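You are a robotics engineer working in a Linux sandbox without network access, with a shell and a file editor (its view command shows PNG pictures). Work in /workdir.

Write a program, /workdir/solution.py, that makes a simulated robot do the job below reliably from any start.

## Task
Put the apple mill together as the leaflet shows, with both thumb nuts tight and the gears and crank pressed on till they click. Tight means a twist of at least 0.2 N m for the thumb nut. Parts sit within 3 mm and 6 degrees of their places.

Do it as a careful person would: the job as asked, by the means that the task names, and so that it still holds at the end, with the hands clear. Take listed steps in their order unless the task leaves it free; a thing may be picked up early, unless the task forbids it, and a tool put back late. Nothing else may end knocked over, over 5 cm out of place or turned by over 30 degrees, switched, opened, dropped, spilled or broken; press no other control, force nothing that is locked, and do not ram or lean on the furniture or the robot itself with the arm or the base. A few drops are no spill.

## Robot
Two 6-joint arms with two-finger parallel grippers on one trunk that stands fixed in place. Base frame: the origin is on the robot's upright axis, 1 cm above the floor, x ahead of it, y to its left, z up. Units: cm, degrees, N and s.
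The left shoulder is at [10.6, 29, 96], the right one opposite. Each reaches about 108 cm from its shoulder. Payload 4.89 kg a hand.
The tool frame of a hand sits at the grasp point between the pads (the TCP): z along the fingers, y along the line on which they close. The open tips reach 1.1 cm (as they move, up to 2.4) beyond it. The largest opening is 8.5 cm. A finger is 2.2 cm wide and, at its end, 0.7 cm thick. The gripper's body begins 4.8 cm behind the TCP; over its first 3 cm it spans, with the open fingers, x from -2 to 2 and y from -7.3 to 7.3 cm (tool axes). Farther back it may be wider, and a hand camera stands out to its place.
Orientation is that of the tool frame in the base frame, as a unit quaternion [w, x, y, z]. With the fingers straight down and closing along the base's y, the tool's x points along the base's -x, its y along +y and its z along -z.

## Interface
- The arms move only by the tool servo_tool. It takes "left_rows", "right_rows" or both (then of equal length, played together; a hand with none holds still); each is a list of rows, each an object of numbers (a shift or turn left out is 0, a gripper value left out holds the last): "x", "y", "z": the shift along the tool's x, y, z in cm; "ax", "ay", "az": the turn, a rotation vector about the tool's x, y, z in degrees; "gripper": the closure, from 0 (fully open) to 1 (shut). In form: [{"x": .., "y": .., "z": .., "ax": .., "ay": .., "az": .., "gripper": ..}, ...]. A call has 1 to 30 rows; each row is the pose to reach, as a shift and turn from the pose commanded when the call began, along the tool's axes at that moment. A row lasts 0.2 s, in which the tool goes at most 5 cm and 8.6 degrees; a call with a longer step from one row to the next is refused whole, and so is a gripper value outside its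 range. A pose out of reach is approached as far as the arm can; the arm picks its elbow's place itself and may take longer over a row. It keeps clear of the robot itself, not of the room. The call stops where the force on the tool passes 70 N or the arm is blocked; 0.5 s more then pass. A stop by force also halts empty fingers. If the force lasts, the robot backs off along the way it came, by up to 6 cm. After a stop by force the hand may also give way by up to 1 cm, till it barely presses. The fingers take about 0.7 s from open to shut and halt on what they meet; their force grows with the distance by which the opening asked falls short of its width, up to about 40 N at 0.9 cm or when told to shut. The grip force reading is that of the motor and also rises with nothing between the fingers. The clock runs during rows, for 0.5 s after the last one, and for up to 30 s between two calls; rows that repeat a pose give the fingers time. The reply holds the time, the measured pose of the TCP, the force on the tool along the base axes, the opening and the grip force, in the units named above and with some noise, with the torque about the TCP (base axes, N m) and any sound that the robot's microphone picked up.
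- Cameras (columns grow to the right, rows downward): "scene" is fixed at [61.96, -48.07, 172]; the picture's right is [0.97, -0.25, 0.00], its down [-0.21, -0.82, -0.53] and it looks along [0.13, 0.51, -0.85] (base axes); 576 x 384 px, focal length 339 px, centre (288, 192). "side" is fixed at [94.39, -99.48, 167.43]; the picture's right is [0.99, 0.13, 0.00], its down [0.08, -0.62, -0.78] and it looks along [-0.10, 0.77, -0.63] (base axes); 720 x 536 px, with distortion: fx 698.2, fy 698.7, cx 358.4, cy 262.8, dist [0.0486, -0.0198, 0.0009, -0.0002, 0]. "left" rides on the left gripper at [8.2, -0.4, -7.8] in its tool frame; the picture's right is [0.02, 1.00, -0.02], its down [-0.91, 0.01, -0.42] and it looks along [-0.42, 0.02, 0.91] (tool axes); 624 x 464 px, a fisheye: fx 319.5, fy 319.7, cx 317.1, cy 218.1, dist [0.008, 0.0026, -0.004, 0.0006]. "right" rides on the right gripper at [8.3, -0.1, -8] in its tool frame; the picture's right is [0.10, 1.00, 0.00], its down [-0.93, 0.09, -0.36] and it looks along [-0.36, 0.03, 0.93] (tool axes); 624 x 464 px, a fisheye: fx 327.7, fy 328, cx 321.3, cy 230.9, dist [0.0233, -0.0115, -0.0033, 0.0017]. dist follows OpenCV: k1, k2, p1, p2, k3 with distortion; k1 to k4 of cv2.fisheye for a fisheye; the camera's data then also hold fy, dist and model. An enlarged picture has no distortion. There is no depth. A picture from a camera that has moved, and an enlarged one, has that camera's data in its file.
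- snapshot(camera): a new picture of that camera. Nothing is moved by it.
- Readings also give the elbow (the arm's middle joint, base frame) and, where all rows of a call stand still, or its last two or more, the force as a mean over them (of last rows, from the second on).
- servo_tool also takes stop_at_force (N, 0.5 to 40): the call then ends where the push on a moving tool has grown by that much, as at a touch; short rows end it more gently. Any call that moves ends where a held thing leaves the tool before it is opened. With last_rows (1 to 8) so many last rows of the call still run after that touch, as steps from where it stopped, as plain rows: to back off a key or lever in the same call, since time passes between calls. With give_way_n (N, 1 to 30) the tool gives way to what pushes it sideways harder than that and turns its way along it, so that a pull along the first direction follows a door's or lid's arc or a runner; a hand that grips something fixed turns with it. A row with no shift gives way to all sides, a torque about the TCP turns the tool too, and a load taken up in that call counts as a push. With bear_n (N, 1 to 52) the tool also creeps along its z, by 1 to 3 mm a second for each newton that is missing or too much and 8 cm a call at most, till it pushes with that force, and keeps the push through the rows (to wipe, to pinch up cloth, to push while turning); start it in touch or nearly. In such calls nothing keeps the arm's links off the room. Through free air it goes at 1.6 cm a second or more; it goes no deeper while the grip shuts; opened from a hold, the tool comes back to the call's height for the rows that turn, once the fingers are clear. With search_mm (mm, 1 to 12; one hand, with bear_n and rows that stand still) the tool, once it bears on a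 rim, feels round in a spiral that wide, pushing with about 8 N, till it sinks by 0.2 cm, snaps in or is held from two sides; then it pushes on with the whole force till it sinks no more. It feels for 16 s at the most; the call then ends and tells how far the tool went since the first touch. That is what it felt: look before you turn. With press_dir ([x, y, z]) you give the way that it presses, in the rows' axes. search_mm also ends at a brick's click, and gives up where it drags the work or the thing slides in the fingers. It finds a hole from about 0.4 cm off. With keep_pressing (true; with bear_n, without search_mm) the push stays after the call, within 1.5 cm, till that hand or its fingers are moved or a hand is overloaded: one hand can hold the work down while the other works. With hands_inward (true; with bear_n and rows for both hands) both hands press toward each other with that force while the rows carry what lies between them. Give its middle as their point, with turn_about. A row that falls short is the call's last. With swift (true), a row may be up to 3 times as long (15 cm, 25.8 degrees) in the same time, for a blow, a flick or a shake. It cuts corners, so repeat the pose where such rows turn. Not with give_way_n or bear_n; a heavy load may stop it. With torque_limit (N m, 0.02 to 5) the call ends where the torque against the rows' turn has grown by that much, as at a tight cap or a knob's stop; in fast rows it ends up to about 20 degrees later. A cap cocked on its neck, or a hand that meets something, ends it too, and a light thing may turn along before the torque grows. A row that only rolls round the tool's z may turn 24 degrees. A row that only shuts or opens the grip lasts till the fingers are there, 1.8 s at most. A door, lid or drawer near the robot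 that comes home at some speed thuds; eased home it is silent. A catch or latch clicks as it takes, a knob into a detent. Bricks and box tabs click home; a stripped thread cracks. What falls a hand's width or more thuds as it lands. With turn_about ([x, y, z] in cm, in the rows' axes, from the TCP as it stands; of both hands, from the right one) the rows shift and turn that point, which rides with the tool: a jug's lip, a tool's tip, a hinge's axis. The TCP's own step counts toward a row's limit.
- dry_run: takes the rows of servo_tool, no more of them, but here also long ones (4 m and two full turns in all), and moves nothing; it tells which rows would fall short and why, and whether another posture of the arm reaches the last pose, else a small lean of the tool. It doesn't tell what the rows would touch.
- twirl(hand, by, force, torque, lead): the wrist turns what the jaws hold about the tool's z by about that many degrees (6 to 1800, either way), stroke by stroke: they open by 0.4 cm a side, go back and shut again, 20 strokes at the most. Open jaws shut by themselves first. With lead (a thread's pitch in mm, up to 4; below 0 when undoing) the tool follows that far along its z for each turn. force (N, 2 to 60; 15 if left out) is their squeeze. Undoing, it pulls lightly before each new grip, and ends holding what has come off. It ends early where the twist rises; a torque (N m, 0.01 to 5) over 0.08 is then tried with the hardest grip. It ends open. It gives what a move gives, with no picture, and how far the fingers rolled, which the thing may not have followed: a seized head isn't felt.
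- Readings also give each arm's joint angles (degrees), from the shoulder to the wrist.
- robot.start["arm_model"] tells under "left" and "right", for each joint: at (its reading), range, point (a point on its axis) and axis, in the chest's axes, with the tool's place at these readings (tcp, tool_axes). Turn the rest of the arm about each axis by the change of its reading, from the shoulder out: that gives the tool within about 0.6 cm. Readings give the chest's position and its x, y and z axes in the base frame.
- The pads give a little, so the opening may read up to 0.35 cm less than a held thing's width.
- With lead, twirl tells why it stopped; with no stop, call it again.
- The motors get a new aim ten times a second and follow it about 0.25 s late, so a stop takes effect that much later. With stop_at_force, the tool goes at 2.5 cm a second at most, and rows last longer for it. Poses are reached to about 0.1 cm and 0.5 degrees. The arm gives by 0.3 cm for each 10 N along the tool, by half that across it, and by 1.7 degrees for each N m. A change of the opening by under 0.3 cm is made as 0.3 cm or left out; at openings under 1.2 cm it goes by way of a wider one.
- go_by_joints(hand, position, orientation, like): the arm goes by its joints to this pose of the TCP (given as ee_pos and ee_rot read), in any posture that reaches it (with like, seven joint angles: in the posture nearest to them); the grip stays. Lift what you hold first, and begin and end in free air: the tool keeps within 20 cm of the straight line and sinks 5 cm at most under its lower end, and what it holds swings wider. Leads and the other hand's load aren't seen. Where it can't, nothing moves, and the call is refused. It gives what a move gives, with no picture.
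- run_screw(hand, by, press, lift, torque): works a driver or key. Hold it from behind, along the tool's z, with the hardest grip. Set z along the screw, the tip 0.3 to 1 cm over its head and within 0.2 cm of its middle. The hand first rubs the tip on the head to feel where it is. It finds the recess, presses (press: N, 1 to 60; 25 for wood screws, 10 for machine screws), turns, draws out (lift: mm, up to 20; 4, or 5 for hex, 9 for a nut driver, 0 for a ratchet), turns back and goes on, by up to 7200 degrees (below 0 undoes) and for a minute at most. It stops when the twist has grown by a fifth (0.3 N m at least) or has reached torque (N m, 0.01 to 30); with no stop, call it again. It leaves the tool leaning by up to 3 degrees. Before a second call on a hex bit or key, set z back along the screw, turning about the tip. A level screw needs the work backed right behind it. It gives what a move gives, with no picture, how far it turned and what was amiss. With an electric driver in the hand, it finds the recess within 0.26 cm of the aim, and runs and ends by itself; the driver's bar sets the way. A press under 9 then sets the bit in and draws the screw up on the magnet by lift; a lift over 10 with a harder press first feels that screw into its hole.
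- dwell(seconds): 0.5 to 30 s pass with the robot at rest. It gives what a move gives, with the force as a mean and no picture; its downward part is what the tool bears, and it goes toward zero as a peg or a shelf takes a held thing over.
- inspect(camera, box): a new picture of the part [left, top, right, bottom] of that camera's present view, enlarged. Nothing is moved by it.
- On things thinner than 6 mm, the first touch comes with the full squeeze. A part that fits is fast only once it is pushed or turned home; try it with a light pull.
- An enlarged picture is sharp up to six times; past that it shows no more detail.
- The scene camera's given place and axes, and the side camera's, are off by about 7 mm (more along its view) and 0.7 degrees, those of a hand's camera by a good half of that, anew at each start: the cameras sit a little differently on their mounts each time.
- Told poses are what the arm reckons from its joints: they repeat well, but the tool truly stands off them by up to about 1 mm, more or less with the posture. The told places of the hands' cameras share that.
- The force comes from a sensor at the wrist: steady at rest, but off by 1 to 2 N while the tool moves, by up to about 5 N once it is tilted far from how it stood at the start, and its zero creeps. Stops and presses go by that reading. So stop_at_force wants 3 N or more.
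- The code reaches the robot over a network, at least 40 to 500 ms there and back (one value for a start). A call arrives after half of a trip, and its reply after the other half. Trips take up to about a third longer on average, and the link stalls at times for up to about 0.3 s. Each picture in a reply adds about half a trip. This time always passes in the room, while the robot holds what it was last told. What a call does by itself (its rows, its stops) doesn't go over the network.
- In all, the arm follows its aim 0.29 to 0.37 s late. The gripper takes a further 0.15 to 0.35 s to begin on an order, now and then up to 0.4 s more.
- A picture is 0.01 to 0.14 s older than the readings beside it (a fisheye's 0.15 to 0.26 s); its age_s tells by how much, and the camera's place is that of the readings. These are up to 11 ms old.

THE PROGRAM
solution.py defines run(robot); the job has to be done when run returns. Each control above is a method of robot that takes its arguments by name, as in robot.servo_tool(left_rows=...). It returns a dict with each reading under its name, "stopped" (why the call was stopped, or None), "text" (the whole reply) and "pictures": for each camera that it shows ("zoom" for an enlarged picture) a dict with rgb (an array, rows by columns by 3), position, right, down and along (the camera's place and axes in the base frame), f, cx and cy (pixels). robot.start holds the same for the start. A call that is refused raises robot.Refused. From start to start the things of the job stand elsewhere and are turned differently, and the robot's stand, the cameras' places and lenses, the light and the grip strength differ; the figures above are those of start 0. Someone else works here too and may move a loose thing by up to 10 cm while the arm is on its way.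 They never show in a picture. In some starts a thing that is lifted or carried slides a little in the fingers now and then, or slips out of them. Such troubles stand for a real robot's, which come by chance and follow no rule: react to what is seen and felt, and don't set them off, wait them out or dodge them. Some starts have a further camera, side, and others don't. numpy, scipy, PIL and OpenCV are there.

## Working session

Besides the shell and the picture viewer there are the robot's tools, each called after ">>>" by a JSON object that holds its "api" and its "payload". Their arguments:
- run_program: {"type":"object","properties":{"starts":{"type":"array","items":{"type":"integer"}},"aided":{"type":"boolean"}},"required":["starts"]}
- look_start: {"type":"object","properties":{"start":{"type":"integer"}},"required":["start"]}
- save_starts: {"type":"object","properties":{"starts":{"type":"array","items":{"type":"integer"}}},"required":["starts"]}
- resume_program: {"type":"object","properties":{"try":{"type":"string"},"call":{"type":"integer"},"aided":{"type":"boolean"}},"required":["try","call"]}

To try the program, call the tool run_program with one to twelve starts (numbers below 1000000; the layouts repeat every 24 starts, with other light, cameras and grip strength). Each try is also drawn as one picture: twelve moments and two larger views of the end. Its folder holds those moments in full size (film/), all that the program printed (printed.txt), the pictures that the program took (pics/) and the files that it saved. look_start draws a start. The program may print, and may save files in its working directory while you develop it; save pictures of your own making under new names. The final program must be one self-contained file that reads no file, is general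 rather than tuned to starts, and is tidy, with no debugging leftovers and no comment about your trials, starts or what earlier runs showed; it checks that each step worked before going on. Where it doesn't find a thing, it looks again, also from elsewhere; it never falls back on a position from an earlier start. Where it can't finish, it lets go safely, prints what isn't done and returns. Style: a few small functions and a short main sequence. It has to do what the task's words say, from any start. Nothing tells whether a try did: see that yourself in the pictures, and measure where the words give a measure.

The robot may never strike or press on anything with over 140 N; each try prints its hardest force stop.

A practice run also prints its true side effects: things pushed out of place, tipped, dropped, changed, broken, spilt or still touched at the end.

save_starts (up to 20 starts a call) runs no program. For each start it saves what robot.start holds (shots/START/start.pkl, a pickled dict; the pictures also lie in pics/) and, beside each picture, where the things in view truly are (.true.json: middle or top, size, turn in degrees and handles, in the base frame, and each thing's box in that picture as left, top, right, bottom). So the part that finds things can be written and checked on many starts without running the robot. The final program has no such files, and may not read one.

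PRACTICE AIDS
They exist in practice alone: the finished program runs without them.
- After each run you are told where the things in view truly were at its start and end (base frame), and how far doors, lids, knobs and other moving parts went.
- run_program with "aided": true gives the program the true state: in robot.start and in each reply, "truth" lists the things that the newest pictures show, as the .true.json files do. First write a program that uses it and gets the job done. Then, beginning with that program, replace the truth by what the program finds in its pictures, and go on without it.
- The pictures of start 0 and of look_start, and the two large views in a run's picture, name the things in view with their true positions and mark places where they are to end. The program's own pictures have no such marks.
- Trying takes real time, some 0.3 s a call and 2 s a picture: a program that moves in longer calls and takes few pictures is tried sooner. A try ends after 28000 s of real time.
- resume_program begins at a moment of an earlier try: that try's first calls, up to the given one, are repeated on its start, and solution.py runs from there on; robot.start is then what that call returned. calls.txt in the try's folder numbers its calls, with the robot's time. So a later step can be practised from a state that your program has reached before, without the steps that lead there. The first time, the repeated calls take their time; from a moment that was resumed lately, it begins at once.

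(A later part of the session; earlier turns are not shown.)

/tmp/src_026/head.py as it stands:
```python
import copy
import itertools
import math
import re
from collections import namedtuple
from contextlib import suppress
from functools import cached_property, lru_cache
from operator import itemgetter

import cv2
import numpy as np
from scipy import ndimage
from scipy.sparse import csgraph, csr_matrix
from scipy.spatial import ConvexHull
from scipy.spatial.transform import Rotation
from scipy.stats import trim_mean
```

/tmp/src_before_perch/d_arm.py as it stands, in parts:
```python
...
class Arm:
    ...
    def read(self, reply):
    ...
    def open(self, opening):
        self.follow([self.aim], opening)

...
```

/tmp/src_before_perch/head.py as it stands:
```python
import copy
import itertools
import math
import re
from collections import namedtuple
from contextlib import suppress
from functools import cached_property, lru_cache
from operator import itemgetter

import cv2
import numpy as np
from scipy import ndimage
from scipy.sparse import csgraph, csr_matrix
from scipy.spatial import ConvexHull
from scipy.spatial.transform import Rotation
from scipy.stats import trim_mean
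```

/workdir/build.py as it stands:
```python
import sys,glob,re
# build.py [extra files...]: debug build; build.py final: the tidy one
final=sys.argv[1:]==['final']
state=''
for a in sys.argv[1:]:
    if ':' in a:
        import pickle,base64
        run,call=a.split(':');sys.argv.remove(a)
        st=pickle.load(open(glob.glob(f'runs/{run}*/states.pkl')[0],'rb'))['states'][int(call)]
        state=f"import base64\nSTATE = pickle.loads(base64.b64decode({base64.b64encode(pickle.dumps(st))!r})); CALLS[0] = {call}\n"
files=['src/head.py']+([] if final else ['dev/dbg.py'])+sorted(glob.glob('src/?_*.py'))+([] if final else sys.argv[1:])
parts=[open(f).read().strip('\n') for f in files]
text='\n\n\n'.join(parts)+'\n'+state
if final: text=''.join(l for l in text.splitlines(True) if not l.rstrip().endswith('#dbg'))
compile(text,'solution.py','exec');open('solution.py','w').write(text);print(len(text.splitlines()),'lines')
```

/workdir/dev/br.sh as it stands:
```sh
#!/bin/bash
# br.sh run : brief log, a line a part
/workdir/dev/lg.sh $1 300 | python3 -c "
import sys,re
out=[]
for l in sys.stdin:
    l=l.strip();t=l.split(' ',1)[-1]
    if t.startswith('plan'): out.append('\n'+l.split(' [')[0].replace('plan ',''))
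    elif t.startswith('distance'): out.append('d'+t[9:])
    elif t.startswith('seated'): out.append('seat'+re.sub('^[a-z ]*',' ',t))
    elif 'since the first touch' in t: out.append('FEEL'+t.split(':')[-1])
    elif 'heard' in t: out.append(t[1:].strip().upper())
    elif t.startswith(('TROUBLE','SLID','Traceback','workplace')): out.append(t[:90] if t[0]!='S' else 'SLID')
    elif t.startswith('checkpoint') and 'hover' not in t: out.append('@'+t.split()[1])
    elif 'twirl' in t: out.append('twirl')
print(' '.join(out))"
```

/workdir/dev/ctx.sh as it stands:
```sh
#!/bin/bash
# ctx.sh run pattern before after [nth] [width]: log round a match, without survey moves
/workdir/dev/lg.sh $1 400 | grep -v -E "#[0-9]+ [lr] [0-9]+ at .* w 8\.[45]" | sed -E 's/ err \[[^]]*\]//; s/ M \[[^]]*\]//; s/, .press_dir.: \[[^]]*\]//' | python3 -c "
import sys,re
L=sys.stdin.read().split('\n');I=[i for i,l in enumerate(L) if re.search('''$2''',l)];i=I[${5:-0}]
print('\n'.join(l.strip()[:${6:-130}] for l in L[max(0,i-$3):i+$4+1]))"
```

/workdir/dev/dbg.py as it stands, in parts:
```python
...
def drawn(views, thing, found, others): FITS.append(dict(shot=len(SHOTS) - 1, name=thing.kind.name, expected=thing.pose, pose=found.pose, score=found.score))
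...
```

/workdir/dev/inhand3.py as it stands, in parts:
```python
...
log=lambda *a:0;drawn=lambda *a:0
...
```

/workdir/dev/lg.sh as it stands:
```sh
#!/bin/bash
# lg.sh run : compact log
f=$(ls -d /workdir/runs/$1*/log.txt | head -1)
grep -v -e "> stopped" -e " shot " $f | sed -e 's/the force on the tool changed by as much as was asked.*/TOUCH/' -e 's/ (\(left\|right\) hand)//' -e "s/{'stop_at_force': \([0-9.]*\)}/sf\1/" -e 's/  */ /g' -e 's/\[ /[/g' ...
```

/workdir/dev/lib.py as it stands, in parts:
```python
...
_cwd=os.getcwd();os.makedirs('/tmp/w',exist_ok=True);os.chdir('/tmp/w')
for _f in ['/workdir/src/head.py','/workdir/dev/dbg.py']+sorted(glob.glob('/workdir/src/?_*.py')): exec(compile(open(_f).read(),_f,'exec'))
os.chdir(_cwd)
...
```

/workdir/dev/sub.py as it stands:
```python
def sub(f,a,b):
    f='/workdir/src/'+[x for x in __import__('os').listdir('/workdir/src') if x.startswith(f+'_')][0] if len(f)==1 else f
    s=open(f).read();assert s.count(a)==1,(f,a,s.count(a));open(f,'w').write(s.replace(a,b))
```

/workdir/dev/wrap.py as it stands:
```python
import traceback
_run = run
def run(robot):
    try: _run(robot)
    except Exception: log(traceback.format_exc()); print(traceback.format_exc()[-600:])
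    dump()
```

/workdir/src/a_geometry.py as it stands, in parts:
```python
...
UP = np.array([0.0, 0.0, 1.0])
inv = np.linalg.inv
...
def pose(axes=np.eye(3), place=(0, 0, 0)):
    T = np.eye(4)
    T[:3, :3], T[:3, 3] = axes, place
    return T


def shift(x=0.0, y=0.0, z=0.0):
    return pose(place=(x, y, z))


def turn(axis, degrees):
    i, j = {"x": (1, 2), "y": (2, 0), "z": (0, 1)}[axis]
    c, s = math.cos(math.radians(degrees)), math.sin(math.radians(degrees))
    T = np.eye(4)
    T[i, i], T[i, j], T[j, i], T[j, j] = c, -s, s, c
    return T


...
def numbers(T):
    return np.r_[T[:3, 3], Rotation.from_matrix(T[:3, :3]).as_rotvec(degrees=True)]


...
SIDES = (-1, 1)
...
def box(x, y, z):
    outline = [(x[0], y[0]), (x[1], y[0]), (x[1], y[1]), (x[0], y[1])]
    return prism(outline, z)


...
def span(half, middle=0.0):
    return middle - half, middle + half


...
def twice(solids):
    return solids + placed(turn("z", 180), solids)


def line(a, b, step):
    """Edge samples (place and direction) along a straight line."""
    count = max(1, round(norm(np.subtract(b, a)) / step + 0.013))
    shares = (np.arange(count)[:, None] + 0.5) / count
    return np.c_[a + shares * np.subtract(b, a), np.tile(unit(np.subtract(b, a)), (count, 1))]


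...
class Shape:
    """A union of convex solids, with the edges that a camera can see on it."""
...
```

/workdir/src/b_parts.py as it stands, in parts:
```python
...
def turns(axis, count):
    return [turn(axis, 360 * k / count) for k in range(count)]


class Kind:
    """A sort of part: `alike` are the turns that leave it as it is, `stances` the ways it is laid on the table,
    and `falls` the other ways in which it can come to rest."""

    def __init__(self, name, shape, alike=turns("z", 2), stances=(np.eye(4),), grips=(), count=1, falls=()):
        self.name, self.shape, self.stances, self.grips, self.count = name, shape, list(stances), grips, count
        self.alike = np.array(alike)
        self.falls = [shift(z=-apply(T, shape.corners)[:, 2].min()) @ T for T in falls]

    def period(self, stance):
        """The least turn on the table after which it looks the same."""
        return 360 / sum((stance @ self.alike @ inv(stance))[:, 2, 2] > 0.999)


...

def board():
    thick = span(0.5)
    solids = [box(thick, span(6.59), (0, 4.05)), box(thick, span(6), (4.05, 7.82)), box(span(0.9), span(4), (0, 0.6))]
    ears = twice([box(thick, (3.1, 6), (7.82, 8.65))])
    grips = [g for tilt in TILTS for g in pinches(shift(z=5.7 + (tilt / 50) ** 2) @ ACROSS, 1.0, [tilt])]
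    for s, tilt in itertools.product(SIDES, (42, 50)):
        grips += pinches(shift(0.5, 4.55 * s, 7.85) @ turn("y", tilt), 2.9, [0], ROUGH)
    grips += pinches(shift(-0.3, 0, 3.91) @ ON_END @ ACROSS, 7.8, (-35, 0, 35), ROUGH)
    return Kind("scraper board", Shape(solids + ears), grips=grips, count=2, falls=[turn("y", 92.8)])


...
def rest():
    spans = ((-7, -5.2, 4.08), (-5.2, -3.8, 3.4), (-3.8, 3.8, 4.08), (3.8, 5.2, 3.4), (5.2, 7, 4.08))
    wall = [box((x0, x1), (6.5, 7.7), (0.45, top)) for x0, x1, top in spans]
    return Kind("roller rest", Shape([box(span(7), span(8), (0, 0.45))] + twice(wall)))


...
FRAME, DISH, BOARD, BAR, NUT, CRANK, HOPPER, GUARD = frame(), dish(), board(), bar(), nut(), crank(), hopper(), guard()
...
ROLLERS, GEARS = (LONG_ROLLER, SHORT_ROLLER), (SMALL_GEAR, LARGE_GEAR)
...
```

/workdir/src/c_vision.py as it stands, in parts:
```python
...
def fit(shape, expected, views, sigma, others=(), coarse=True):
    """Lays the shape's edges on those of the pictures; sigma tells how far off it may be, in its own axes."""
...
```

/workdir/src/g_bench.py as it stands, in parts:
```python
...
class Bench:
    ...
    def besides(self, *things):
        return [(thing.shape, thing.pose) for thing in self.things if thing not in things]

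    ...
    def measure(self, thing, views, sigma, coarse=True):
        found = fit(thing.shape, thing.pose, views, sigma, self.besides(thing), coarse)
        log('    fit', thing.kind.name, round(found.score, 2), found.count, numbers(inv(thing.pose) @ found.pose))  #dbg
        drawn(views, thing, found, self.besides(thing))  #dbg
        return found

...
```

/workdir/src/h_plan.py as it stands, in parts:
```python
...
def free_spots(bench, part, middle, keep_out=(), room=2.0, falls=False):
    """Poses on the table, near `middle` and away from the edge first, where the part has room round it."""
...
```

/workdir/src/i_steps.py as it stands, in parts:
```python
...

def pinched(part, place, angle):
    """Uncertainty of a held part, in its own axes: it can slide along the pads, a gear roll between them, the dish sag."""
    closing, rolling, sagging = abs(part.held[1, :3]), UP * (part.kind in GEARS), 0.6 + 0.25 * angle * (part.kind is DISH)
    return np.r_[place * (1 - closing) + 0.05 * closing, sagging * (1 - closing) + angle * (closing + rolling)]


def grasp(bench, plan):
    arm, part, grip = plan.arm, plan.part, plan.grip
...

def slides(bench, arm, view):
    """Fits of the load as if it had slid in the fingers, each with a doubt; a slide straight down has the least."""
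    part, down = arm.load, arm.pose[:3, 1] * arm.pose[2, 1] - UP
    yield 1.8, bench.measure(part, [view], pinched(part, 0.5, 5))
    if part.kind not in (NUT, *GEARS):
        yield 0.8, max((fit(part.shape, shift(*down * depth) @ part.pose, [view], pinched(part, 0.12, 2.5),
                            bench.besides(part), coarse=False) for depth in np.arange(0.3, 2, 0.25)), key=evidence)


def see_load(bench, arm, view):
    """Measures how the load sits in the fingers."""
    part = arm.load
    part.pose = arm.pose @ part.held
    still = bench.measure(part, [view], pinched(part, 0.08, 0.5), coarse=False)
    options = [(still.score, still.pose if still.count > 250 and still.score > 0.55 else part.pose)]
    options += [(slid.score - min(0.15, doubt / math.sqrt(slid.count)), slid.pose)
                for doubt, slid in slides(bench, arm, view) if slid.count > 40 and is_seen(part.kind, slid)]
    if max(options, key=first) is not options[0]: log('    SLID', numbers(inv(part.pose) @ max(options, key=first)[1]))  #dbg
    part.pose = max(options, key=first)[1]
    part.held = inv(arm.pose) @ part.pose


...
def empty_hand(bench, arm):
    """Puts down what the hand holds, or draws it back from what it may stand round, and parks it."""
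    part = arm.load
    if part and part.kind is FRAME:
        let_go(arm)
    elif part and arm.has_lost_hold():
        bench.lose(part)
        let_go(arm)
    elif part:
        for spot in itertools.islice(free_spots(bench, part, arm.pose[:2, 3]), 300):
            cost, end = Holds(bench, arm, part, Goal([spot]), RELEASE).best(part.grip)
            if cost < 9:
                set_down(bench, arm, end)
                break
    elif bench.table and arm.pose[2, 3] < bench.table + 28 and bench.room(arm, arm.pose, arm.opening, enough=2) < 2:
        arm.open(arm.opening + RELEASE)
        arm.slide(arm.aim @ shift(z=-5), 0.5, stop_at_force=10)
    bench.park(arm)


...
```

```bash
cd /workdir && python3 - <<'E'
exec(open('dev/sub.py').read())
sub('b','''    """A sort of part: `alike` are the turns that leave it as it is, `stances` the ways it is laid on the table,
    and `falls` the other ways in which it can come to rest."""

    def __init__(self, name, shape, alike=turns("z", 2), stances=(np.eye(4),), grips=(), count=1, falls=()):
        self.name, self.shape, self.stances, self.grips, self.count = name, shape, list(stances), grips, count
        self.alike = np.array(alike)
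''','''    """A sort of part: `alike` are the turns that leave it as it is, `stances` the ways it is laid on the table,
    `falls` the other ways in which it can come to rest, and `close_up` the shape to measure it by in the hand."""

    def __init__(self, name, shape, alike=turns("z", 2), stances=(np.eye(4),), grips=(), count=1, falls=(), close_up=None):
        self.name, self.shape, self.stances, self.grips, self.count = name, shape, list(stances), grips, count
        self.alike, self.close_up = np.array(alike), close_up or shape
''')
sub('b','''def board():
    thick = span(0.5)
    solids = [box(thick, span(6.59), (0, 4.05)), box(thick, span(6), (4.05, 7.82)), box(span(0.9), span(4), (0, 0.6))]
    ears = twice([box(thick, (3.1, 6), (7.82, 8.65))])
''','''def board():
    """In the hand it is seen edge on, so there its corners count for more than their length."""
    thick = span(0.5)
    solids = [box(thick, span(6.59), (0, 4.05)), box(thick, span(6), (4.05, 7.82)), box(span(0.9), span(4), (0, 0.6))]
    solids += twice([box(thick, (3.1, 6), (7.82, 8.65))])
    corners = [line((-0.4, s * y, z), (0.4, s * y, z), 0.08) for s in SIDES
               for y, z in ((6.59, 0), (6.59, 4.05), (6, 4.05), (6, 8.65), (3.1, 8.65), (3.1, 7.82))]
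''')
sub('b','''    return Kind("scraper board", Shape(solids + ears), grips=grips, count=2, falls=[turn("y", 92.8)])
''','''    return Kind("scraper board", Shape(solids), grips=grips, count=2, falls=[turn("y", 92.8)], close_up=Shape(solids, corners))
''')
sub('i','''def pinched(part, place, angle):
    """Uncertainty of a held part, in its own axes: it can slide along the pads, a gear roll between them, the dish sag."""
    closing, rolling, sagging = abs(part.held[1, :3]), UP * (part.kind in GEARS), 0.6 + 0.25 * angle * (part.kind is DISH)
    return np.r_[place * (1 - closing) + 0.05 * closing, sagging * (1 - closing) + angle * (closing + rolling)]


''','')
sub('i','''def slides(bench, arm, view):
    """Fits of the load as if it had slid in the fingers, each with a doubt; a slide straight down has the least."""
    part, down = arm.load, arm.pose[:3, 1] * arm.pose[2, 1] - UP
    yield 1.8, bench.measure(part, [view], pinched(part, 0.5, 5))
    if part.kind not in (NUT, *GEARS):
        yield 0.8, max((fit(part.shape, shift(*down * depth) @ part.pose, [view], pinched(part, 0.12, 2.5),
                            bench.besides(part), coarse=False) for depth in np.arange(0.3, 2, 0.25)), key=evidence)
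''','''def fit_load(bench, part, view, T, place, angle):
    """Fits a held part near that pose; it can slide along the pads, a gear roll between them, and the dish sag."""
    closing, rolling, sagging = abs(part.held[1, :3]), UP * (part.kind in GEARS), 0.6 + 0.25 * angle * (part.kind is DISH)
    sigma = np.r_[place * (1 - closing) + 0.05 * closing, sagging * (1 - closing) + angle * (closing + rolling)]
    if T is part.pose: return bench.measure(part, [view], sigma, place > 0.2, part.kind.close_up)  #dbg
    return fit(part.kind.close_up, T, [view], sigma, bench.besides(part), coarse=place > 0.2)


def slides(bench, arm, view):
    """Fits of the load as if it had slid in the fingers, each with a doubt; a slide straight down has the least."""
    part, down = arm.load, arm.pose[:3, 1] * arm.pose[2, 1] - UP
    yield 1.8, fit_load(bench, part, view, part.pose, 0.5, 5)
    if part.kind not in (NUT, *GEARS):
        yield 0.8, max((fit_load(bench, part, view, shift(*down * depth) @ part.pose, 0.12, 2.5)
                        for depth in np.arange(0.3, 2, 0.25)), key=evidence)
''')
sub('i','''    still = bench.measure(part, [view], pinched(part, 0.08, 0.5), coarse=False)
''','''    still = fit_load(bench, part, view, part.pose, 0.08, 0.5)
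''')
sub('i','''    if T is part.pose: return bench.measure(part, [view], sigma, place > 0.2, part.kind.close_up)  #dbg
''','''    if T is part.pose: return logged(part, [view], fit(part.kind.close_up, T, [view], sigma, bench.besides(part), coarse=place > 0.2), bench.besides(part))  #dbg
''')
sub('i','''        for spot in itertools.islice(free_spots(bench, part, arm.pose[:2, 3]), 300):
''','''        for spot in itertools.islice(free_spots(bench, part, (66, arm.pose[1, 3])), 300):
''')
open('dev/dbg.py','a').write('''
def logged(thing, views, found, others):
    log('    fit', thing.kind.name, round(found.score, 2), found.count, numbers(inv(thing.pose) @ found.pose)); drawn(views, thing, found, others); return found
''')
E
grep -n pinched src/*.py dev/*.py; export OMP_NUM_THREADS=1; python3 dev/inhand3.py board; dev/br.sh 036_start120 | grep -A3 "missed" | cut -c1-300;  dev/ctx.sh 036_start120 "TROUBLE" 9 3 0 200; dev/br.sh 036_start125 | grep board | cut -c1-300
```

```text
scraper board 370 still: 307 rms [0.11 0.11] spoilt 0 slid: 63 mended 24
277 hopper right .6 direct TROUBLE the fingers missed the hopper @74 
431 pulp dish left .0 direct 
478 frame left .0 direct 
514 pulp dish left .0 direct d-.01 d-.02 seat .55 [.03 .05 -.05 -.37 -.01 .07] @114 
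262 way to [72.49 5.89 73.08] -159 10.9
264 blockers [('hopper', True), ('small gear', True)]
264 way to [69.93 6.3 73.08] 6 10.9
277 plan hopper right .6 direct [96. -36. 73.04] tool z [0 .28 -.96] [.14 .24 -.96]
301 #36 r 29 at [88.67 -17.32 89.84] F [1.3 . .9] w 2.2
303 fit hopper .79 531 [.06 .05 -.02 -.08 -.08 -.03]
304 #38 r 3 at [88.65 -16.3 86.01] F [1.2 -.6 .8] w 2.2
306 #39 r 12 sf6 at [88.61 -14.84 81.11] F [1.2 -.5 .8] w 2.2
308 #40 r 1 at [88.61 -14.85 81.11] F [1.5 -.3 1.1] w .0
308 TROUBLE the fingers missed the hopper
309 #41 r 1 at [88.61 -14.85 81.11] F [1.4 -.3 .9] w .8
311 #42 r 12 sf10 at [88.65 -16.3 86.] F [1.8 -.1 .1] w .8
316 #43 r 30 at [40.09 -67.98 112.98] F [1.1 .4 .8] w .8
540 scraper board left 1.2 direct HEARD: THUD TROUBLE the scraper board slipped out of the fingers @174 
682 scraper board left 23.8 stopover HEARD: THUD TROUBLE the scraper board slipped out of the fingers @220 
840 scraper board left 24.5 stopover SLID 
889 scraper board left 10.8 direct 
922 scraper board left 1.2 direct d.43 FEEL [-.01, -.09, -.01] d.42 seat .79 [-.04 -.05 0 .01 .24 -.06] @263 
995 scraper board right 1.8 direct d.38 FEEL [.1, -.04, -.03] d.36 seat .67 [-.03 0 -.02 .29 .16 -.26] @285 
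```

```bash
cd /workdir && python3 build.py dev/wrap.py
```

```text
2082 lines
```

>>> {"api": "run_program", "payload": {"starts": [126,127,128,129,130,131,146], "aided": true}}

```text
start 126: the program ran to its end; ended at 1210 s after 415 calls; force stops 0; side effects: none; picture: runs/037_start126/film.png
truly, at the start (base frame, cm): mill frame middle [82.3, -10.7, 80.4], turned -98.0 degrees; pulp dish middle [65.5, 4.1, 75.5], turned -85.0 degrees; long roller middle [72.8, -37.9, 77.2], turned -91.0 degrees; short roller middle [74.2, -28.9, 77.2], turned -91.0 degrees; scraper board middle [68.9, 15.8, 77.6], turned -80.0 degrees; bearing bar middle [55.7, -44.8, 73.8], turned -97.0 degrees; scraper board middle [66.7, 25.8, 77.6], turned -85.0 degrees; bearing bar middle [73.4, -56.4, 73.8], turned 42.0 degrees; hopper middle [89.6, 14.9, 77.5], turned 92.0 degrees; finger guard middle [84.2, 31.2, 74.3], turned -167.0 degrees; large gear middle [59.1, -23.3, 74.6], turned -43.0 degrees; small gear middle [74.3, 10.5, 74.6], turned 106.0 degrees; crank middle [64.5, -46.2, 76.1], turned -85.0 degrees; thumb nut middle [63.9, -7.7, 74.2], turned 38.0 degrees; thumb nut middle [61.2, -56.4, 74.2], turned -67.0 degrees; roller rest middle [74.6, -33.5, 75.3], turned -91.0 degrees
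truly, at the end (base frame, cm): mill frame middle [70.7, -6.3, 80.4], turned -24.0 degrees; pulp dish middle [71.2, -5.2, 76.9], turned -24.0 degrees; long roller middle [73.2, -7.8, 84.7], turned -24.0 degrees; short roller middle [68.4, -4.4, 84.7], turned -24.0 degrees; scraper board middle [77.3, -7.8, 85.6], turned -24.0 degrees; bearing bar middle [74.1, 1.3, 86.0], turned -24.0 degrees; scraper board middle [65.2, -2.4, 85.6], turned -24.0 degrees; bearing bar middle [68.3, -11.6, 86.0], turned -24.0 degrees; hopper middle [71.3, -5.1, 92.0], turned 156.0 degrees; finger guard middle [71.2, -5.0, 96.0], turned 156.0 degrees; large gear middle [70.0, -15.1, 84.7], turned 156.0 degrees; small gear middle [64.7, -12.7, 84.7], turned -24.0 degrees; crank middle [68.3, -19.1, 81.7], turned -24.0 degrees; thumb nut middle [68.3, -11.6, 87.6], turned 22.0 degrees
The mill is put together.

start 127: the program ran to its end; ended at 1169 s after 392 calls; force stops 0; side effects: none; picture: runs/037_start127/film.png
truly, at the start (base frame, cm): mill frame middle [89.4, -26.5, 82.0], turned -94.0 degrees; pulp dish middle [98.8, -7.2, 77.1], turned 69.0 degrees; long roller middle [91.4, -57.0, 78.9], turned -74.0 degrees; short roller middle [90.0, -48.0, 78.9], turned -74.0 degrees; scraper board middle [82.5, 3.3, 79.2], turned -88.0 degrees; bearing bar middle [82.2, -63.7, 75.5], turned 166.0 degrees; scraper board middle [85.5, 14.5, 79.2], turned -102.0 degrees; bearing bar middle [85.0, -76.7, 75.5], turned -15.0 degrees; hopper middle [108.3, 13.8, 79.1], turned -20.0 degrees; finger guard middle [75.3, 14.6, 76.0], turned 77.0 degrees; large gear middle [73.0, -51.9, 76.3], turned 54.0 degrees; small gear middle [68.8, -39.1, 76.3], turned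 -22.0 degrees; crank middle [61.6, -52.6, 76.1], turned -83.0 degrees; thumb nut middle [66.2, -66.0, 75.9], turned -172.0 degrees; thumb nut middle [70.9, -22.8, 75.9], turned 41.0 degrees; roller rest middle [91.8, -52.3, 77.0], turned -74.0 degrees
truly, at the end (base frame, cm): mill frame middle [77.6, -22.0, 82.0], turned -11.0 degrees; pulp dish middle [77.9, -20.8, 78.5], turned -11.0 degrees; long roller middle [80.4, -22.9, 86.4], turned -11.0 degrees; short roller middle [75.0, -20.8, 86.4], turned -11.0 degrees; scraper board middle [84.4, -22.1, 87.3], turned -11.0 degrees; bearing bar middle [79.3, -13.8, 87.7], turned 169.0 degrees; scraper board middle [71.4, -19.6, 87.2], turned 169.0 degrees; bearing bar middle [76.6, -27.7, 87.7], turned -11.0 degrees; hopper middle [77.9, -20.8, 93.7], turned -11.0 degrees; finger guard middle [78.0, -20.8, 97.7], turned -11.0 degrees; large gear middle [78.9, -30.7, 86.4], turned 169.0 degrees; small gear middle [73.3, -29.7, 86.4], turned 169.0 degrees; crank middle [78.2, -35.0, 83.4], turned -11.0 degrees; thumb nut middle [76.5, -27.8, 89.3], turned 178.0 degrees; thumb nut middle [79.2, -13.8, 89.3], turned -179.0 degrees
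The mill is put together.

start 128: the program ran to its end; ended at 1332 s after 430 calls; force stops 0; side effects: none; picture: runs/037_start128/film.png
truly, at the start (base frame, cm): mill frame middle [88.8, 19.9, 81.3], turned 96.0 degrees; pulp dish middle [59.9, 40.0, 76.4], turned -173.0 degrees; long roller middle [71.9, 42.1, 78.1], turned -163.0 degrees; short roller middle [80.9, 43.6, 78.1], turned -163.0 degrees; scraper board middle [58.8, 49.5, 78.5], turned -98.0 degrees; bearing bar middle [71.4, -22.2, 74.8], turned -157.0 degrees; scraper board middle [56.8, 57.3, 78.5], turned -101.0 degrees; bearing bar middle [94.3, -21.6, 74.8], turned -99.0 degrees; hopper middle [91.2, -4.0, 78.4], turned 31.0 degrees; finger guard middle [69.0, 68.5, 75.3], turned -176.0 degrees; large gear middle [83.5, -27.7, 75.6], turned -106.0 degrees; small gear middle [65.6, 18.8, 75.6], turned 32.0 degrees; crank middle [63.6, 0.7, 75.4], turned -6.0 degrees; thumb nut middle [75.7, -13.9, 75.2], turned -157.0 degrees; thumb nut middle [66.1, 26.0, 75.2], turned 162.0 degrees
truly, at the end (base frame, cm): mill frame middle [69.8, 0.5, 81.3], turned -169.0 degrees; pulp dish middle [70.1, -0.8, 77.8], turned 11.0 degrees; long roller middle [66.9, 0.3, 85.6], turned -169.0 degrees; short roller middle [72.7, 0.3, 85.6], turned -169.0 degrees; scraper board middle [63.6, -2.0, 86.5], turned -169.0 degrees; bearing bar middle [71.4, -7.7, 86.9], turned -169.0 degrees; scraper board middle [76.5, 0.5, 86.5], turned -169.0 degrees; bearing bar middle [68.8, 6.2, 86.9], turned -170.0 degrees; hopper middle [70.0, -0.8, 92.9], turned -169.0 degrees; finger guard middle [69.9, -0.8, 97.0], turned -169.0 degrees; large gear middle [65.4, 8.1, 85.6], turned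 -169.0 degrees; small gear middle [71.1, 9.2, 85.6], turned 12.0 degrees; crank middle [64.5, 12.3, 82.6], turned -169.0 degrees; thumb nut middle [71.4, -7.7, 88.5], turned 159.0 degrees; thumb nut middle [68.7, 6.2, 88.5], turned 168.0 degrees
The mill is put together.

start 129: the program ran to its end; ended at 1616 s after 574 calls; force stops 0; side effects: ac nut0 on the floor; picture: runs/037_start129/film.png
truly, at the start (base frame, cm): mill frame middle [82.0, 15.7, 81.8], turned -81.0 degrees; pulp dish middle [70.6, 33.5, 77.0], turned -151.0 degrees; long roller middle [97.2, 39.1, 78.7], turned -47.0 degrees; short roller middle [91.9, 46.4, 78.7], turned -47.0 degrees; scraper board middle [66.8, 42.2, 79.1], turned -65.0 degrees; bearing bar middle [104.2, -28.6, 75.3], turned 156.0 degrees; scraper board middle [68.7, 50.5, 79.1], turned -86.0 degrees; bearing bar middle [101.6, -18.8, 75.3], turned 25.0 degrees; hopper middle [99.3, -3.7, 79.0], turned 22.0 degrees; finger guard middle [79.5, 65.6, 75.8], turned -62.0 degrees; large gear middle [87.7, -24.9, 76.1], turned 9.0 degrees; small gear middle [79.9, -8.0, 76.1], turned -57.0 degrees; crank middle [77.4, -33.9, 75.9], turned 49.0 degrees; thumb nut middle [65.1, 10.1, 75.7], turned -35.0 degrees; thumb nut middle [77.0, -17.3, 75.7], turned 73.0 degrees
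truly, at the end (base frame, cm): mill frame middle [78.2, 19.6, 81.8], turned -37.0 degrees; pulp dish middle [79.0, 20.7, 78.4], turned 143.0 degrees; long roller middle [80.2, 17.6, 86.2], turned -37.0 degrees; short roller middle [76.4, 22.0, 86.2], turned -37.0 degrees; scraper board middle [84.2, 16.6, 87.1], turned -37.0 degrees; bearing bar middle [74.7, 15.0, 87.5], turned 143.0 degrees; scraper board middle [73.7, 24.7, 87.1], turned -37.0 degrees; bearing bar middle [83.3, 26.2, 87.5], turned -37.0 degrees; hopper middle [99.3, -3.7, 79.0], turned 22.0 degrees; finger guard middle [79.5, 65.6, 75.8], turned -62.0 degrees; large gear middle [87.7, -24.9, 76.1], turned 9.0 degrees; small gear middle [79.9, -8.0, 76.1], turned -57.0 degrees; crank middle [77.4, -33.9, 75.9], turned 49.0 degrees; thumb nut middle [75.9, -191.5, 2.2], turned 112.0 degrees; thumb nut middle [74.6, 15.0, 89.1], turned 90.0 degrees
Mishap: the fingers missed the pulp dish.
Mishap: the thumb nut slipped out of the fingers.
Mishap: the thumb nut slipped out of the fingers.
Mishap: there is no way to move the thumb nut.
Mishap: there is no way to move the thumb nut.
Mishap: there is no way to move the thumb nut.
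Mishap: there is no way to move the thumb nut.
Mishap: there is no way to move the thumb nut.
Mishap: there is no way to move the thumb nut.
Mishap: there is no way to move the thumb nut.
Not fitted: thumb nut, small gear, large gear, crank, hopper, finger guard.

start 130: the program ran to its end; ended at 1916 s after 708 calls; force stops 0; side effects: none; picture: runs/037_start130/film.png
truly, at the start (base frame, cm): mill frame middle [83.5, -8.4, 82.0], turned -92.0 degrees; pulp dish middle [77.2, 11.5, 77.2], turned 23.0 degrees; long roller middle [87.5, -34.4, 78.9], turned -100.0 degrees; short roller middle [90.2, -25.7, 78.9], turned -100.0 degrees; scraper board middle [70.9, 18.7, 79.3], turned -82.0 degrees; bearing bar middle [64.2, -41.8, 75.5], turned -97.0 degrees; scraper board middle [74.2, 26.9, 79.3], turned -84.0 degrees; bearing bar middle [96.7, -53.5, 75.5], turned -76.0 degrees; hopper middle [102.9, 18.9, 79.2], turned 60.0 degrees; finger guard middle [94.6, 41.2, 76.0], turned 36.0 degrees; large gear middle [67.4, -13.9, 76.3], turned -98.0 degrees; small gear middle [71.1, -34.8, 76.3], turned -93.0 degrees; crank middle [80.5, -51.4, 76.1], turned 161.0 degrees; thumb nut middle [64.6, -28.2, 75.9], turned 122.0 degrees; thumb nut middle [63.5, -2.1, 75.9], turned -32.0 degrees; roller rest middle [89.9, -30.3, 77.0], turned -100.0 degrees
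truly, at the end (base frame, cm): mill frame middle [73.0, 4.9, 82.0], turned -2.0 degrees; pulp dish middle [73.0, 6.1, 78.6], turned -2.0 degrees; long roller middle [75.9, 4.4, 86.4], turned -2.0 degrees; short roller middle [70.1, 5.8, 86.4], turned -2.0 degrees; scraper board middle [79.6, 5.8, 87.3], turned 178.0 degrees; bearing bar middle [73.3, 13.2, 87.7], turned -2.0 degrees; scraper board middle [66.4, 6.3, 87.3], turned -2.0 degrees; bearing bar middle [72.8, -0.9, 87.7], turned 178.0 degrees; hopper middle [73.0, 6.0, 93.7], turned -2.0 degrees; finger guard middle [73.1, 6.1, 97.7], turned -2.0 degrees; large gear middle [75.6, -3.5, 86.4], turned 178.0 degrees; small gear middle [69.8, -3.3, 86.4], turned 178.0 degrees; crank middle [75.6, -7.9, 83.4], turned -2.0 degrees; thumb nut middle [73.3, 13.2, 89.3], turned 124.0 degrees; thumb nut middle [72.7, -1.0, 89.3], turned -30.0 degrees
Mishap: the frame can't be brought to a workplace.
Mishap: the frame is not where it was.
Mishap: the frame can't be brought to a workplace.
Mishap: the finger guard slipped out of the fingers.
The mill is put together.

start 131: the program ran to its end; ended at 1759 s after 567 calls; force stops 0; side effects: none; picture: runs/037_start131/film.png
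truly, at the start (base frame, cm): mill frame middle [80.3, -8.4, 80.2], turned -81.0 degrees; pulp dish middle [68.5, 12.5, 75.3], turned -21.0 degrees; long roller middle [90.4, 25.4, 77.0], turned 127.0 degrees; short roller middle [95.0, 17.6, 77.0], turned 127.0 degrees; scraper board middle [72.6, 22.9, 77.4], turned -100.0 degrees; bearing bar middle [85.0, -44.8, 73.7], turned -23.0 degrees; scraper board middle [72.6, 31.6, 77.4], turned -109.0 degrees; bearing bar middle [66.1, -50.8, 73.7], turned -152.0 degrees; hopper middle [89.0, -27.8, 77.3], turned -162.0 degrees; finger guard middle [89.0, 42.3, 74.2], turned -17.0 degrees; large gear middle [63.4, -15.0, 74.5], turned -28.0 degrees; small gear middle [66.5, -27.4, 74.5], turned 4.0 degrees; crank middle [65.7, -32.9, 75.9], turned -97.0 degrees; thumb nut middle [91.8, -51.9, 74.1], turned 79.0 degrees; thumb nut middle [97.1, -16.0, 74.1], turned -19.0 degrees
truly, at the end (base frame, cm): mill frame middle [74.5, -2.1, 80.2], turned -29.0 degrees; pulp dish middle [75.2, -0.9, 76.7], turned -29.0 degrees; long roller middle [76.9, -3.8, 84.5], turned -29.0 degrees; short roller middle [72.3, 0.0, 84.5], turned 151.0 degrees; scraper board middle [80.9, -4.2, 85.4], turned -29.0 degrees; bearing bar middle [78.5, 5.2, 85.8], turned 151.0 degrees; scraper board middle [69.4, 2.3, 85.4], turned -29.0 degrees; bearing bar middle [71.8, -7.2, 85.8], turned 151.0 degrees; hopper middle [75.1, -1.0, 91.8], turned -29.0 degrees; finger guard middle [75.1, -0.9, 95.9], turned -29.0 degrees; large gear middle [73.1, -10.7, 84.5], turned -29.0 degrees; small gear middle [67.9, -7.9, 84.5], turned -29.0 degrees; crank middle [71.0, -14.5, 81.5], turned -29.0 degrees; thumb nut middle [71.7, -7.2, 87.4],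 turned 121.0 degrees; thumb nut middle [78.6, 5.2, 87.4], turned 75.0 degrees
Mishap: the short roller slipped out of the fingers.
Mishap: the thumb nut slipped out of the fingers.
Mishap: the small gear slipped out of the fingers.
Mishap: the fingers missed the finger guard.
The mill is put together.

start 146: the program ran to its end; ended at 1258 s after 405 calls; force stops 0; side effects: none; picture: runs/037_start146/film.png
truly, at the start (base frame, cm): mill frame middle [86.9, -9.2, 81.2], turned -165.0 degrees; pulp dish middle [74.4, 9.9, 76.4], turned -102.0 degrees; long roller middle [77.1, -40.8, 78.1], turned -108.0 degrees; short roller middle [80.9, -32.5, 78.1], turned -108.0 degrees; scraper board middle [76.9, 18.9, 78.5], turned -101.0 degrees; bearing bar middle [71.2, -59.4, 74.7], turned -37.0 degrees; scraper board middle [74.7, 27.3, 78.5], turned -117.0 degrees; bearing bar middle [75.9, -47.8, 74.7], turned -13.0 degrees; hopper middle [92.8, 17.3, 78.4], turned 89.0 degrees; finger guard middle [84.7, 34.7, 75.2], turned 171.0 degrees; large gear middle [62.5, -20.1, 75.5], turned 62.0 degrees; small gear middle [62.0, -30.9, 75.5], turned -94.0 degrees; crank middle [56.1, -49.9, 75.3], turned 115.0 degrees; thumb nut middle [70.6, -4.3, 75.1], turned 171.0 degrees; thumb nut middle [65.0, -1.7, 75.1], turned 87.0 degrees; roller rest middle [80.0, -37.1, 76.2], turned -108.0 degrees
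truly, at the end (base frame, cm): mill frame middle [79.7, -17.6, 81.2], turned 180.0 degrees; pulp dish middle [79.7, -18.8, 77.8], turned 179.0 degrees; long roller middle [76.8, -17.2, 85.6], turned 179.0 degrees; short roller middle [82.6, -18.4, 85.6], turned 180.0 degrees; scraper board middle [73.0, -18.8, 86.5], turned -1.0 degrees; bearing bar middle [79.7, -25.9, 86.9], turned -1.0 degrees; scraper board middle [86.3, -18.9, 86.5], turned 179.0 degrees; bearing bar middle [79.7, -11.8, 86.9], turned -1.0 degrees; hopper middle [79.6, -18.8, 92.9], turned 0.0 degrees; finger guard middle [79.6, -18.8, 96.9], turned 180.0 degrees; large gear middle [76.9, -9.3, 85.6], turned 179.0 degrees; small gear middle [82.6, -9.3, 85.6], turned 0.0 degrees; crank middle [76.9, -5.0, 82.6], turned 179.0 degrees; thumb nut middle [79.7, -11.8, 88.5], turned 132.0 degrees; thumb nut middle [79.6, -26.0, 88.5], turned 92.0 degrees
The mill is put together.
```

```bash
cd /workdir && dev/br.sh 037_start129 | tail -4 | cut -c1-250; dev/ctx.sh 037_start129 "TROUBLE the thumb nut slipped" 12 1 0 200;  dev/ctx.sh 037_start129 "TROUBLE the thumb nut slipped" 14 1 1 200; grep -E "found thumb" runs/037_start129/log.txt | cut -c1-120; dev/br.sh 037_start130 | head -24 | cut -c1-150
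```

```text
865 thumb nut right 7.6 stopover HEARD: THUD TROUBLE the thumb nut slipped out of the fingers @273 
974 thumb nut right 7.8 stopover 
1014 thumb nut left .7 direct d.77 d.78 d.73 twirl twirl twirl seat .71 [-.02 .06 . -.17 -.42 .01] @313 
1347 thumb nut left .9 direct TROUBLE the thumb nut slipped out of the fingers HEARD: THUD, THUD @357 TROUBLE there is no way to move the thumb nut @393 TROUBLE there is no way to move the thumb nut @429 TROUBLE there is no way to move the thumb nut 
864 seated bearing bar .76 [-.01 -.04 .11 .09 -.07 .02]
864 checkpoint 231 done bearing bar
865 plan thumb nut right 7.6 stopover [81. . 74.75] tool z [0 . -1.] [. . -1.]
869 #232 l 25 at [39.97 67.93 113.01] F [-.8 -.1 -.7] w 2.45
873 #233 r 27 at [76.99 -17.44 86.45] F [-.2 . .6] w 4.45
875 fit thumb nut .77 104 [-.02 .03 0 . 0 .2]
876 #235 r 3 at [77. -17.36 82.75] F [.4 .1 .8] w 4.45
878 #236 r 12 sf6 at [77.07 -17.34 77.75] F [-.3 .4 .6] w 4.45
880 #237 r 1 at [77.08 -17.34 77.77] F [.2 .4 .7] w 2.8
883 #238 r 7 sf16 at [77.05 -17.31 80.77] F [-.2 .1 -.8] w 2.8
885 #239 r 12 at [82.65 -11.27 87.81] F [.2 -.5 .4] w .0 stopped in row 5: the held thing left the tool; the commanded pose is now the measured one
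885 > heard: thud
885 TROUBLE the thumb nut slipped out of the fingers
886 #240 r 1 at [82.64 -11.29 87.81] F [.1 -.4 .1] w 3.6
1342 > strokes: 4
1343 #311 l 1 at [74.64 14.91 91.35] F [-.5 -.4 -.1] w 4.2
1345 #312 l 5 at [74.57 14.9 100.36] F [-.4 -.1 -.4] w 4.2
1346 fit frame .72 371 [-.04 -.02 .03 -.13 -.01 .04]
1346 fit thumb nut .71 104 [-.02 .06 . -.17 -.42 .01]
1346 seated thumb nut .71 [-.02 .06 . -.17 -.42 .01]
1346 checkpoint 313 done thumb nut
1347 plan thumb nut left .9 direct [83.29 26.22 88.04] tool z [0 0 -1.] [0 0 -1.]
1349 #314 l 9 at [65.18 10.01 86.77] F [-.2 -.4 .2] w 4.47
1351 fit thumb nut .74 105 [.1 -.05 . . . .08]
1352 #316 l 3 at [65.05 10.02 82.79] F [-.4 -.5 .] w 4.47
1354 #317 l 12 sf6 at [65.12 10.11 77.75] F [-.6 -.4 .1] w 4.47
1356 #318 l 1 at [65.11 10.09 77.78] F [-.5 -1.3 .7] w 2.88
1358 #319 l 7 sf16 at [65.1 10.1 80.73] F [-.7 -.5 -.5] w .0 stopped in row 7: the held thing left the tool; the commanded pose is now the measured one
1358 TROUBLE the thumb nut slipped out of the fingers
1359 #320 l 1 at [65.11 10.1 80.73] F [-.5 -.4 -.5] w 3.6
  238 found thumb nut 0.79 [65.2  10.03 74.75] -2 [-0. -0.  1.]
  238 found thumb nut 0.77 [ 77.09 -17.34  74.75] -1 [-0.  0.  1.]
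  974 found thumb nut 0.78 [ 83.4  -16.25  74.75] 0 [-0. -0.  1.]
 1465 found thumb nut 0.45 [105.16  76.03  76.66] -166 [ 0.77  0.01 -0.64]
@34 
252 pulp dish left .0 direct SLID 
299 thumb nut right .0 direct 
337 frame right .0 direct 
367 frame right .0 direct 
390 frame right .0 direct 
441 frame right .0 direct 
463 frame right .0 direct TROUBLE the frame can't be brought to a workplace @150 
574 frame left .5 direct TROUBLE the frame is not where it was @199 
709 frame left .7 direct 
740 frame left .7 direct 
766 frame left .7 direct 
789 frame left .7 direct 
814 frame left .7 direct TROUBLE the frame can't be brought to a workplace @291 
925 frame right .6 direct 
960 frame right .6 direct 
982 frame left 1.0 direct 
1011 pulp dish left .0 direct d.05 d.04 seat .52 [.05 . 0 -.59 -.24 .06] @344 
1050 long roller right .0 direct d-.08 d-.06 seat .57 [.04 -.03 -.06 1.09 0 .73] @362 
1094 short roller right 3.3 direct SLID d.06 d.11 seat .58 [.09 -.06 -.08 .58 0 -.06] @381 
1139 scraper board left 1.2 direct d-.03 d-.04 seat .69 [-.09 -.05 .02 .03 .92 -.15] @400 
1190 scraper board left 18.0 stopover 
1228 scraper board left 1.1 direct d-.04 d-.04 seat .69 [.1 -.01 -.02 .24 -.68 -.21] @430 
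1268 bearing bar right 3.2 direct d-.04 d-.03 seat .76 [-.02 .01 .04 .98 .16 -.22] @446 
```

```bash
cd /workdir && dev/ctx.sh 037_start129 "TROUBLE the thumb nut slipped" 0 12 1 160; dev/ctx.sh 037_start130 "plan frame" 6 34 0 200
```

```text
1358 TROUBLE the thumb nut slipped out of the fingers
1359 #320 l 1 at [65.11 10.1 80.73] F [-.5 -.4 -.5] w 3.6
1359 > heard: thud, thud
1361 #321 l 5 at [65.1 10.1 89.76] F [-.7 -.5 -.6] w 3.6
1366 #322 l 26 at [40.03 67.96 112.98] F [-.4 -.4 -.4] w 3.6
1443 fit frame .68 1227 [. -.01 -.01 .11 -.08 .03]
1443 fit hopper .68 1804 [.01 .04 -.02 -.03 -.07 -.04]
1443 fit finger guard .8 475 [-.03 -.03 .03 -.02 0 -.01]
1443 fit roller rest .62 1313 [.01 .03 . -.04 -.02 .09]
1443 fit crank .65 673 [0 -.01 -.02 . -.01 0]
1443 fit large gear .58 1238 [0 .03 .02 . 0 0]
1444 fit small gear .62 890 [.01 .05 -.01 . .01 .03]
1444 fit apple crate .6 648 [0 -.04 -.02 .01 .01 .09]
328 fit thumb nut .68 104 [.31 .03 -.18 -.16 -2.2 .]
331 #57 r 6 sf6 at [75.07 -62.99 78.54] F [-.1 -.2 -.6] w 2.88
334 #58 r 16 sf4 at [75.04 -63.01 77.89] F [.9 -.2 1.2] w 2.88 stopped in row 10: TOUCH
335 #59 r 1 at [75.04 -63.01 77.89] F [.8 . .8] w 3.56
336 #60 r 5 at [75.05 -62.99 86.84] F [. .1 -.4] w 3.56
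337 fit thumb nut .62 104 [.12 -.04 0 0 0 -2.51]
337 plan frame right .0 direct [73.61 4.89 74.97] tool z [. 0 -1.] [. 0 -1.]
341 #62 r 19 at [77.77 -8.12 96.22] F [.8 -.1 -.2] w 3.56
343 fit frame .69 1002 [0 -.01 .04 . -.04 -.05]
344 #64 r 3 at [77.79 -8.16 92.34] F [-.5 .3 .6] w 3.56
346 #65 r 11 sf6 at [77.75 -8.13 87.35] F [-.2 -.6 .] w 3.56
348 #66 r 1 at [77.7 -8.13 87.34] F [-.3 .4 -.4] w 1.8
350 #67 r 2 at [77.7 -8.14 87.35] F [2.5 1.1 -14.3] w 1.8
358 #68 r 30 sf40 at [77.48 -7.41 88.49] F [.5 -10.3 -11.2] w 1.84 stopped in row 28: TOUCH
360 #69 r 5 at [77.31 -7.77 87.89] F [-11. -19.3 .6] w 1.84
363 #70 r 1 at [77.22 -7.77 87.75] F [.2 -.9 -.3] w 2.56
364 #71 r 5 at [77.52 -6.78 96.63] F [. . -.5] w 2.56
366 fit frame .69 1004 [.42 .09 .1 .02 .02 -1.]
366 way to [72.72 5.08 75.] 0 4.6
366 blockers []
366 way to [72.72 11.08 75.] 0 5.9
367 plan frame right .0 direct [72.72 5.08 75.] tool z [. . -1.] [. . -1.]
369 #73 r 6 at [77.34 -8.38 96.36] F [. .1 -.1] w 3.36
370 fit frame .69 1000 [.02 .01 .01 . -.01 -.01]
371 #75 r 3 at [77.4 -8.43 92.38] F [.7 .6 .4] w 3.36
374 #76 r 12 sf6 at [77.38 -8.4 87.37] F [.1 -.7 .3] w 3.36
376 #77 r 1 at [77.34 -8.41 87.38] F [-1.9 -1.5 1.8] w 1.8
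378 #78 r 2 at [77.35 -8.41 87.39] F [2.7 .8 -15.1] w 1.8
382 #79 r 30 sf40 at [77. -7.06 88.14] F [-3.5 -8.9 -8.1] w 1.8 stopped in row 9: TOUCH
384 #80 r 4 at [76.75 -7.15 87.81] F [-11.9 -12.1 .] w 1.8
387 #81 r 1 at [76.67 -7.21 87.7] F [-.1 -.1 .1] w 2.56
388 #82 r 5 at [77.27 -6.48 96.76] F [-.1 -.1 .1] w 2.56
389 fit frame .69 1025 [-.17 .15 .08 -.03 .01 -.25]
390 way to [73.98 5.77 74.99] 4 5.2
390 blockers []
390 way to [72.14 -6.23 74.99] -4 5.8
390 plan frame right .0 direct [73.98 5.77 74.99] tool z [0 . -1.] [0 . -1.]
393 #84 r 6 at [76.61 -7.31 96.38] F [.5 .4 .2] w 3.36
394 fit frame .69 1002 [0 -.05 .02 .01 -.01 -.03]
395 #86 r 3 at [76.44 -7.36 92.37] F [-.2 -.2 .8] w 3.36
397 #87 r 11 sf6 at [76.47 -7.35 87.37] F [.9 . .9] w 3.36
```

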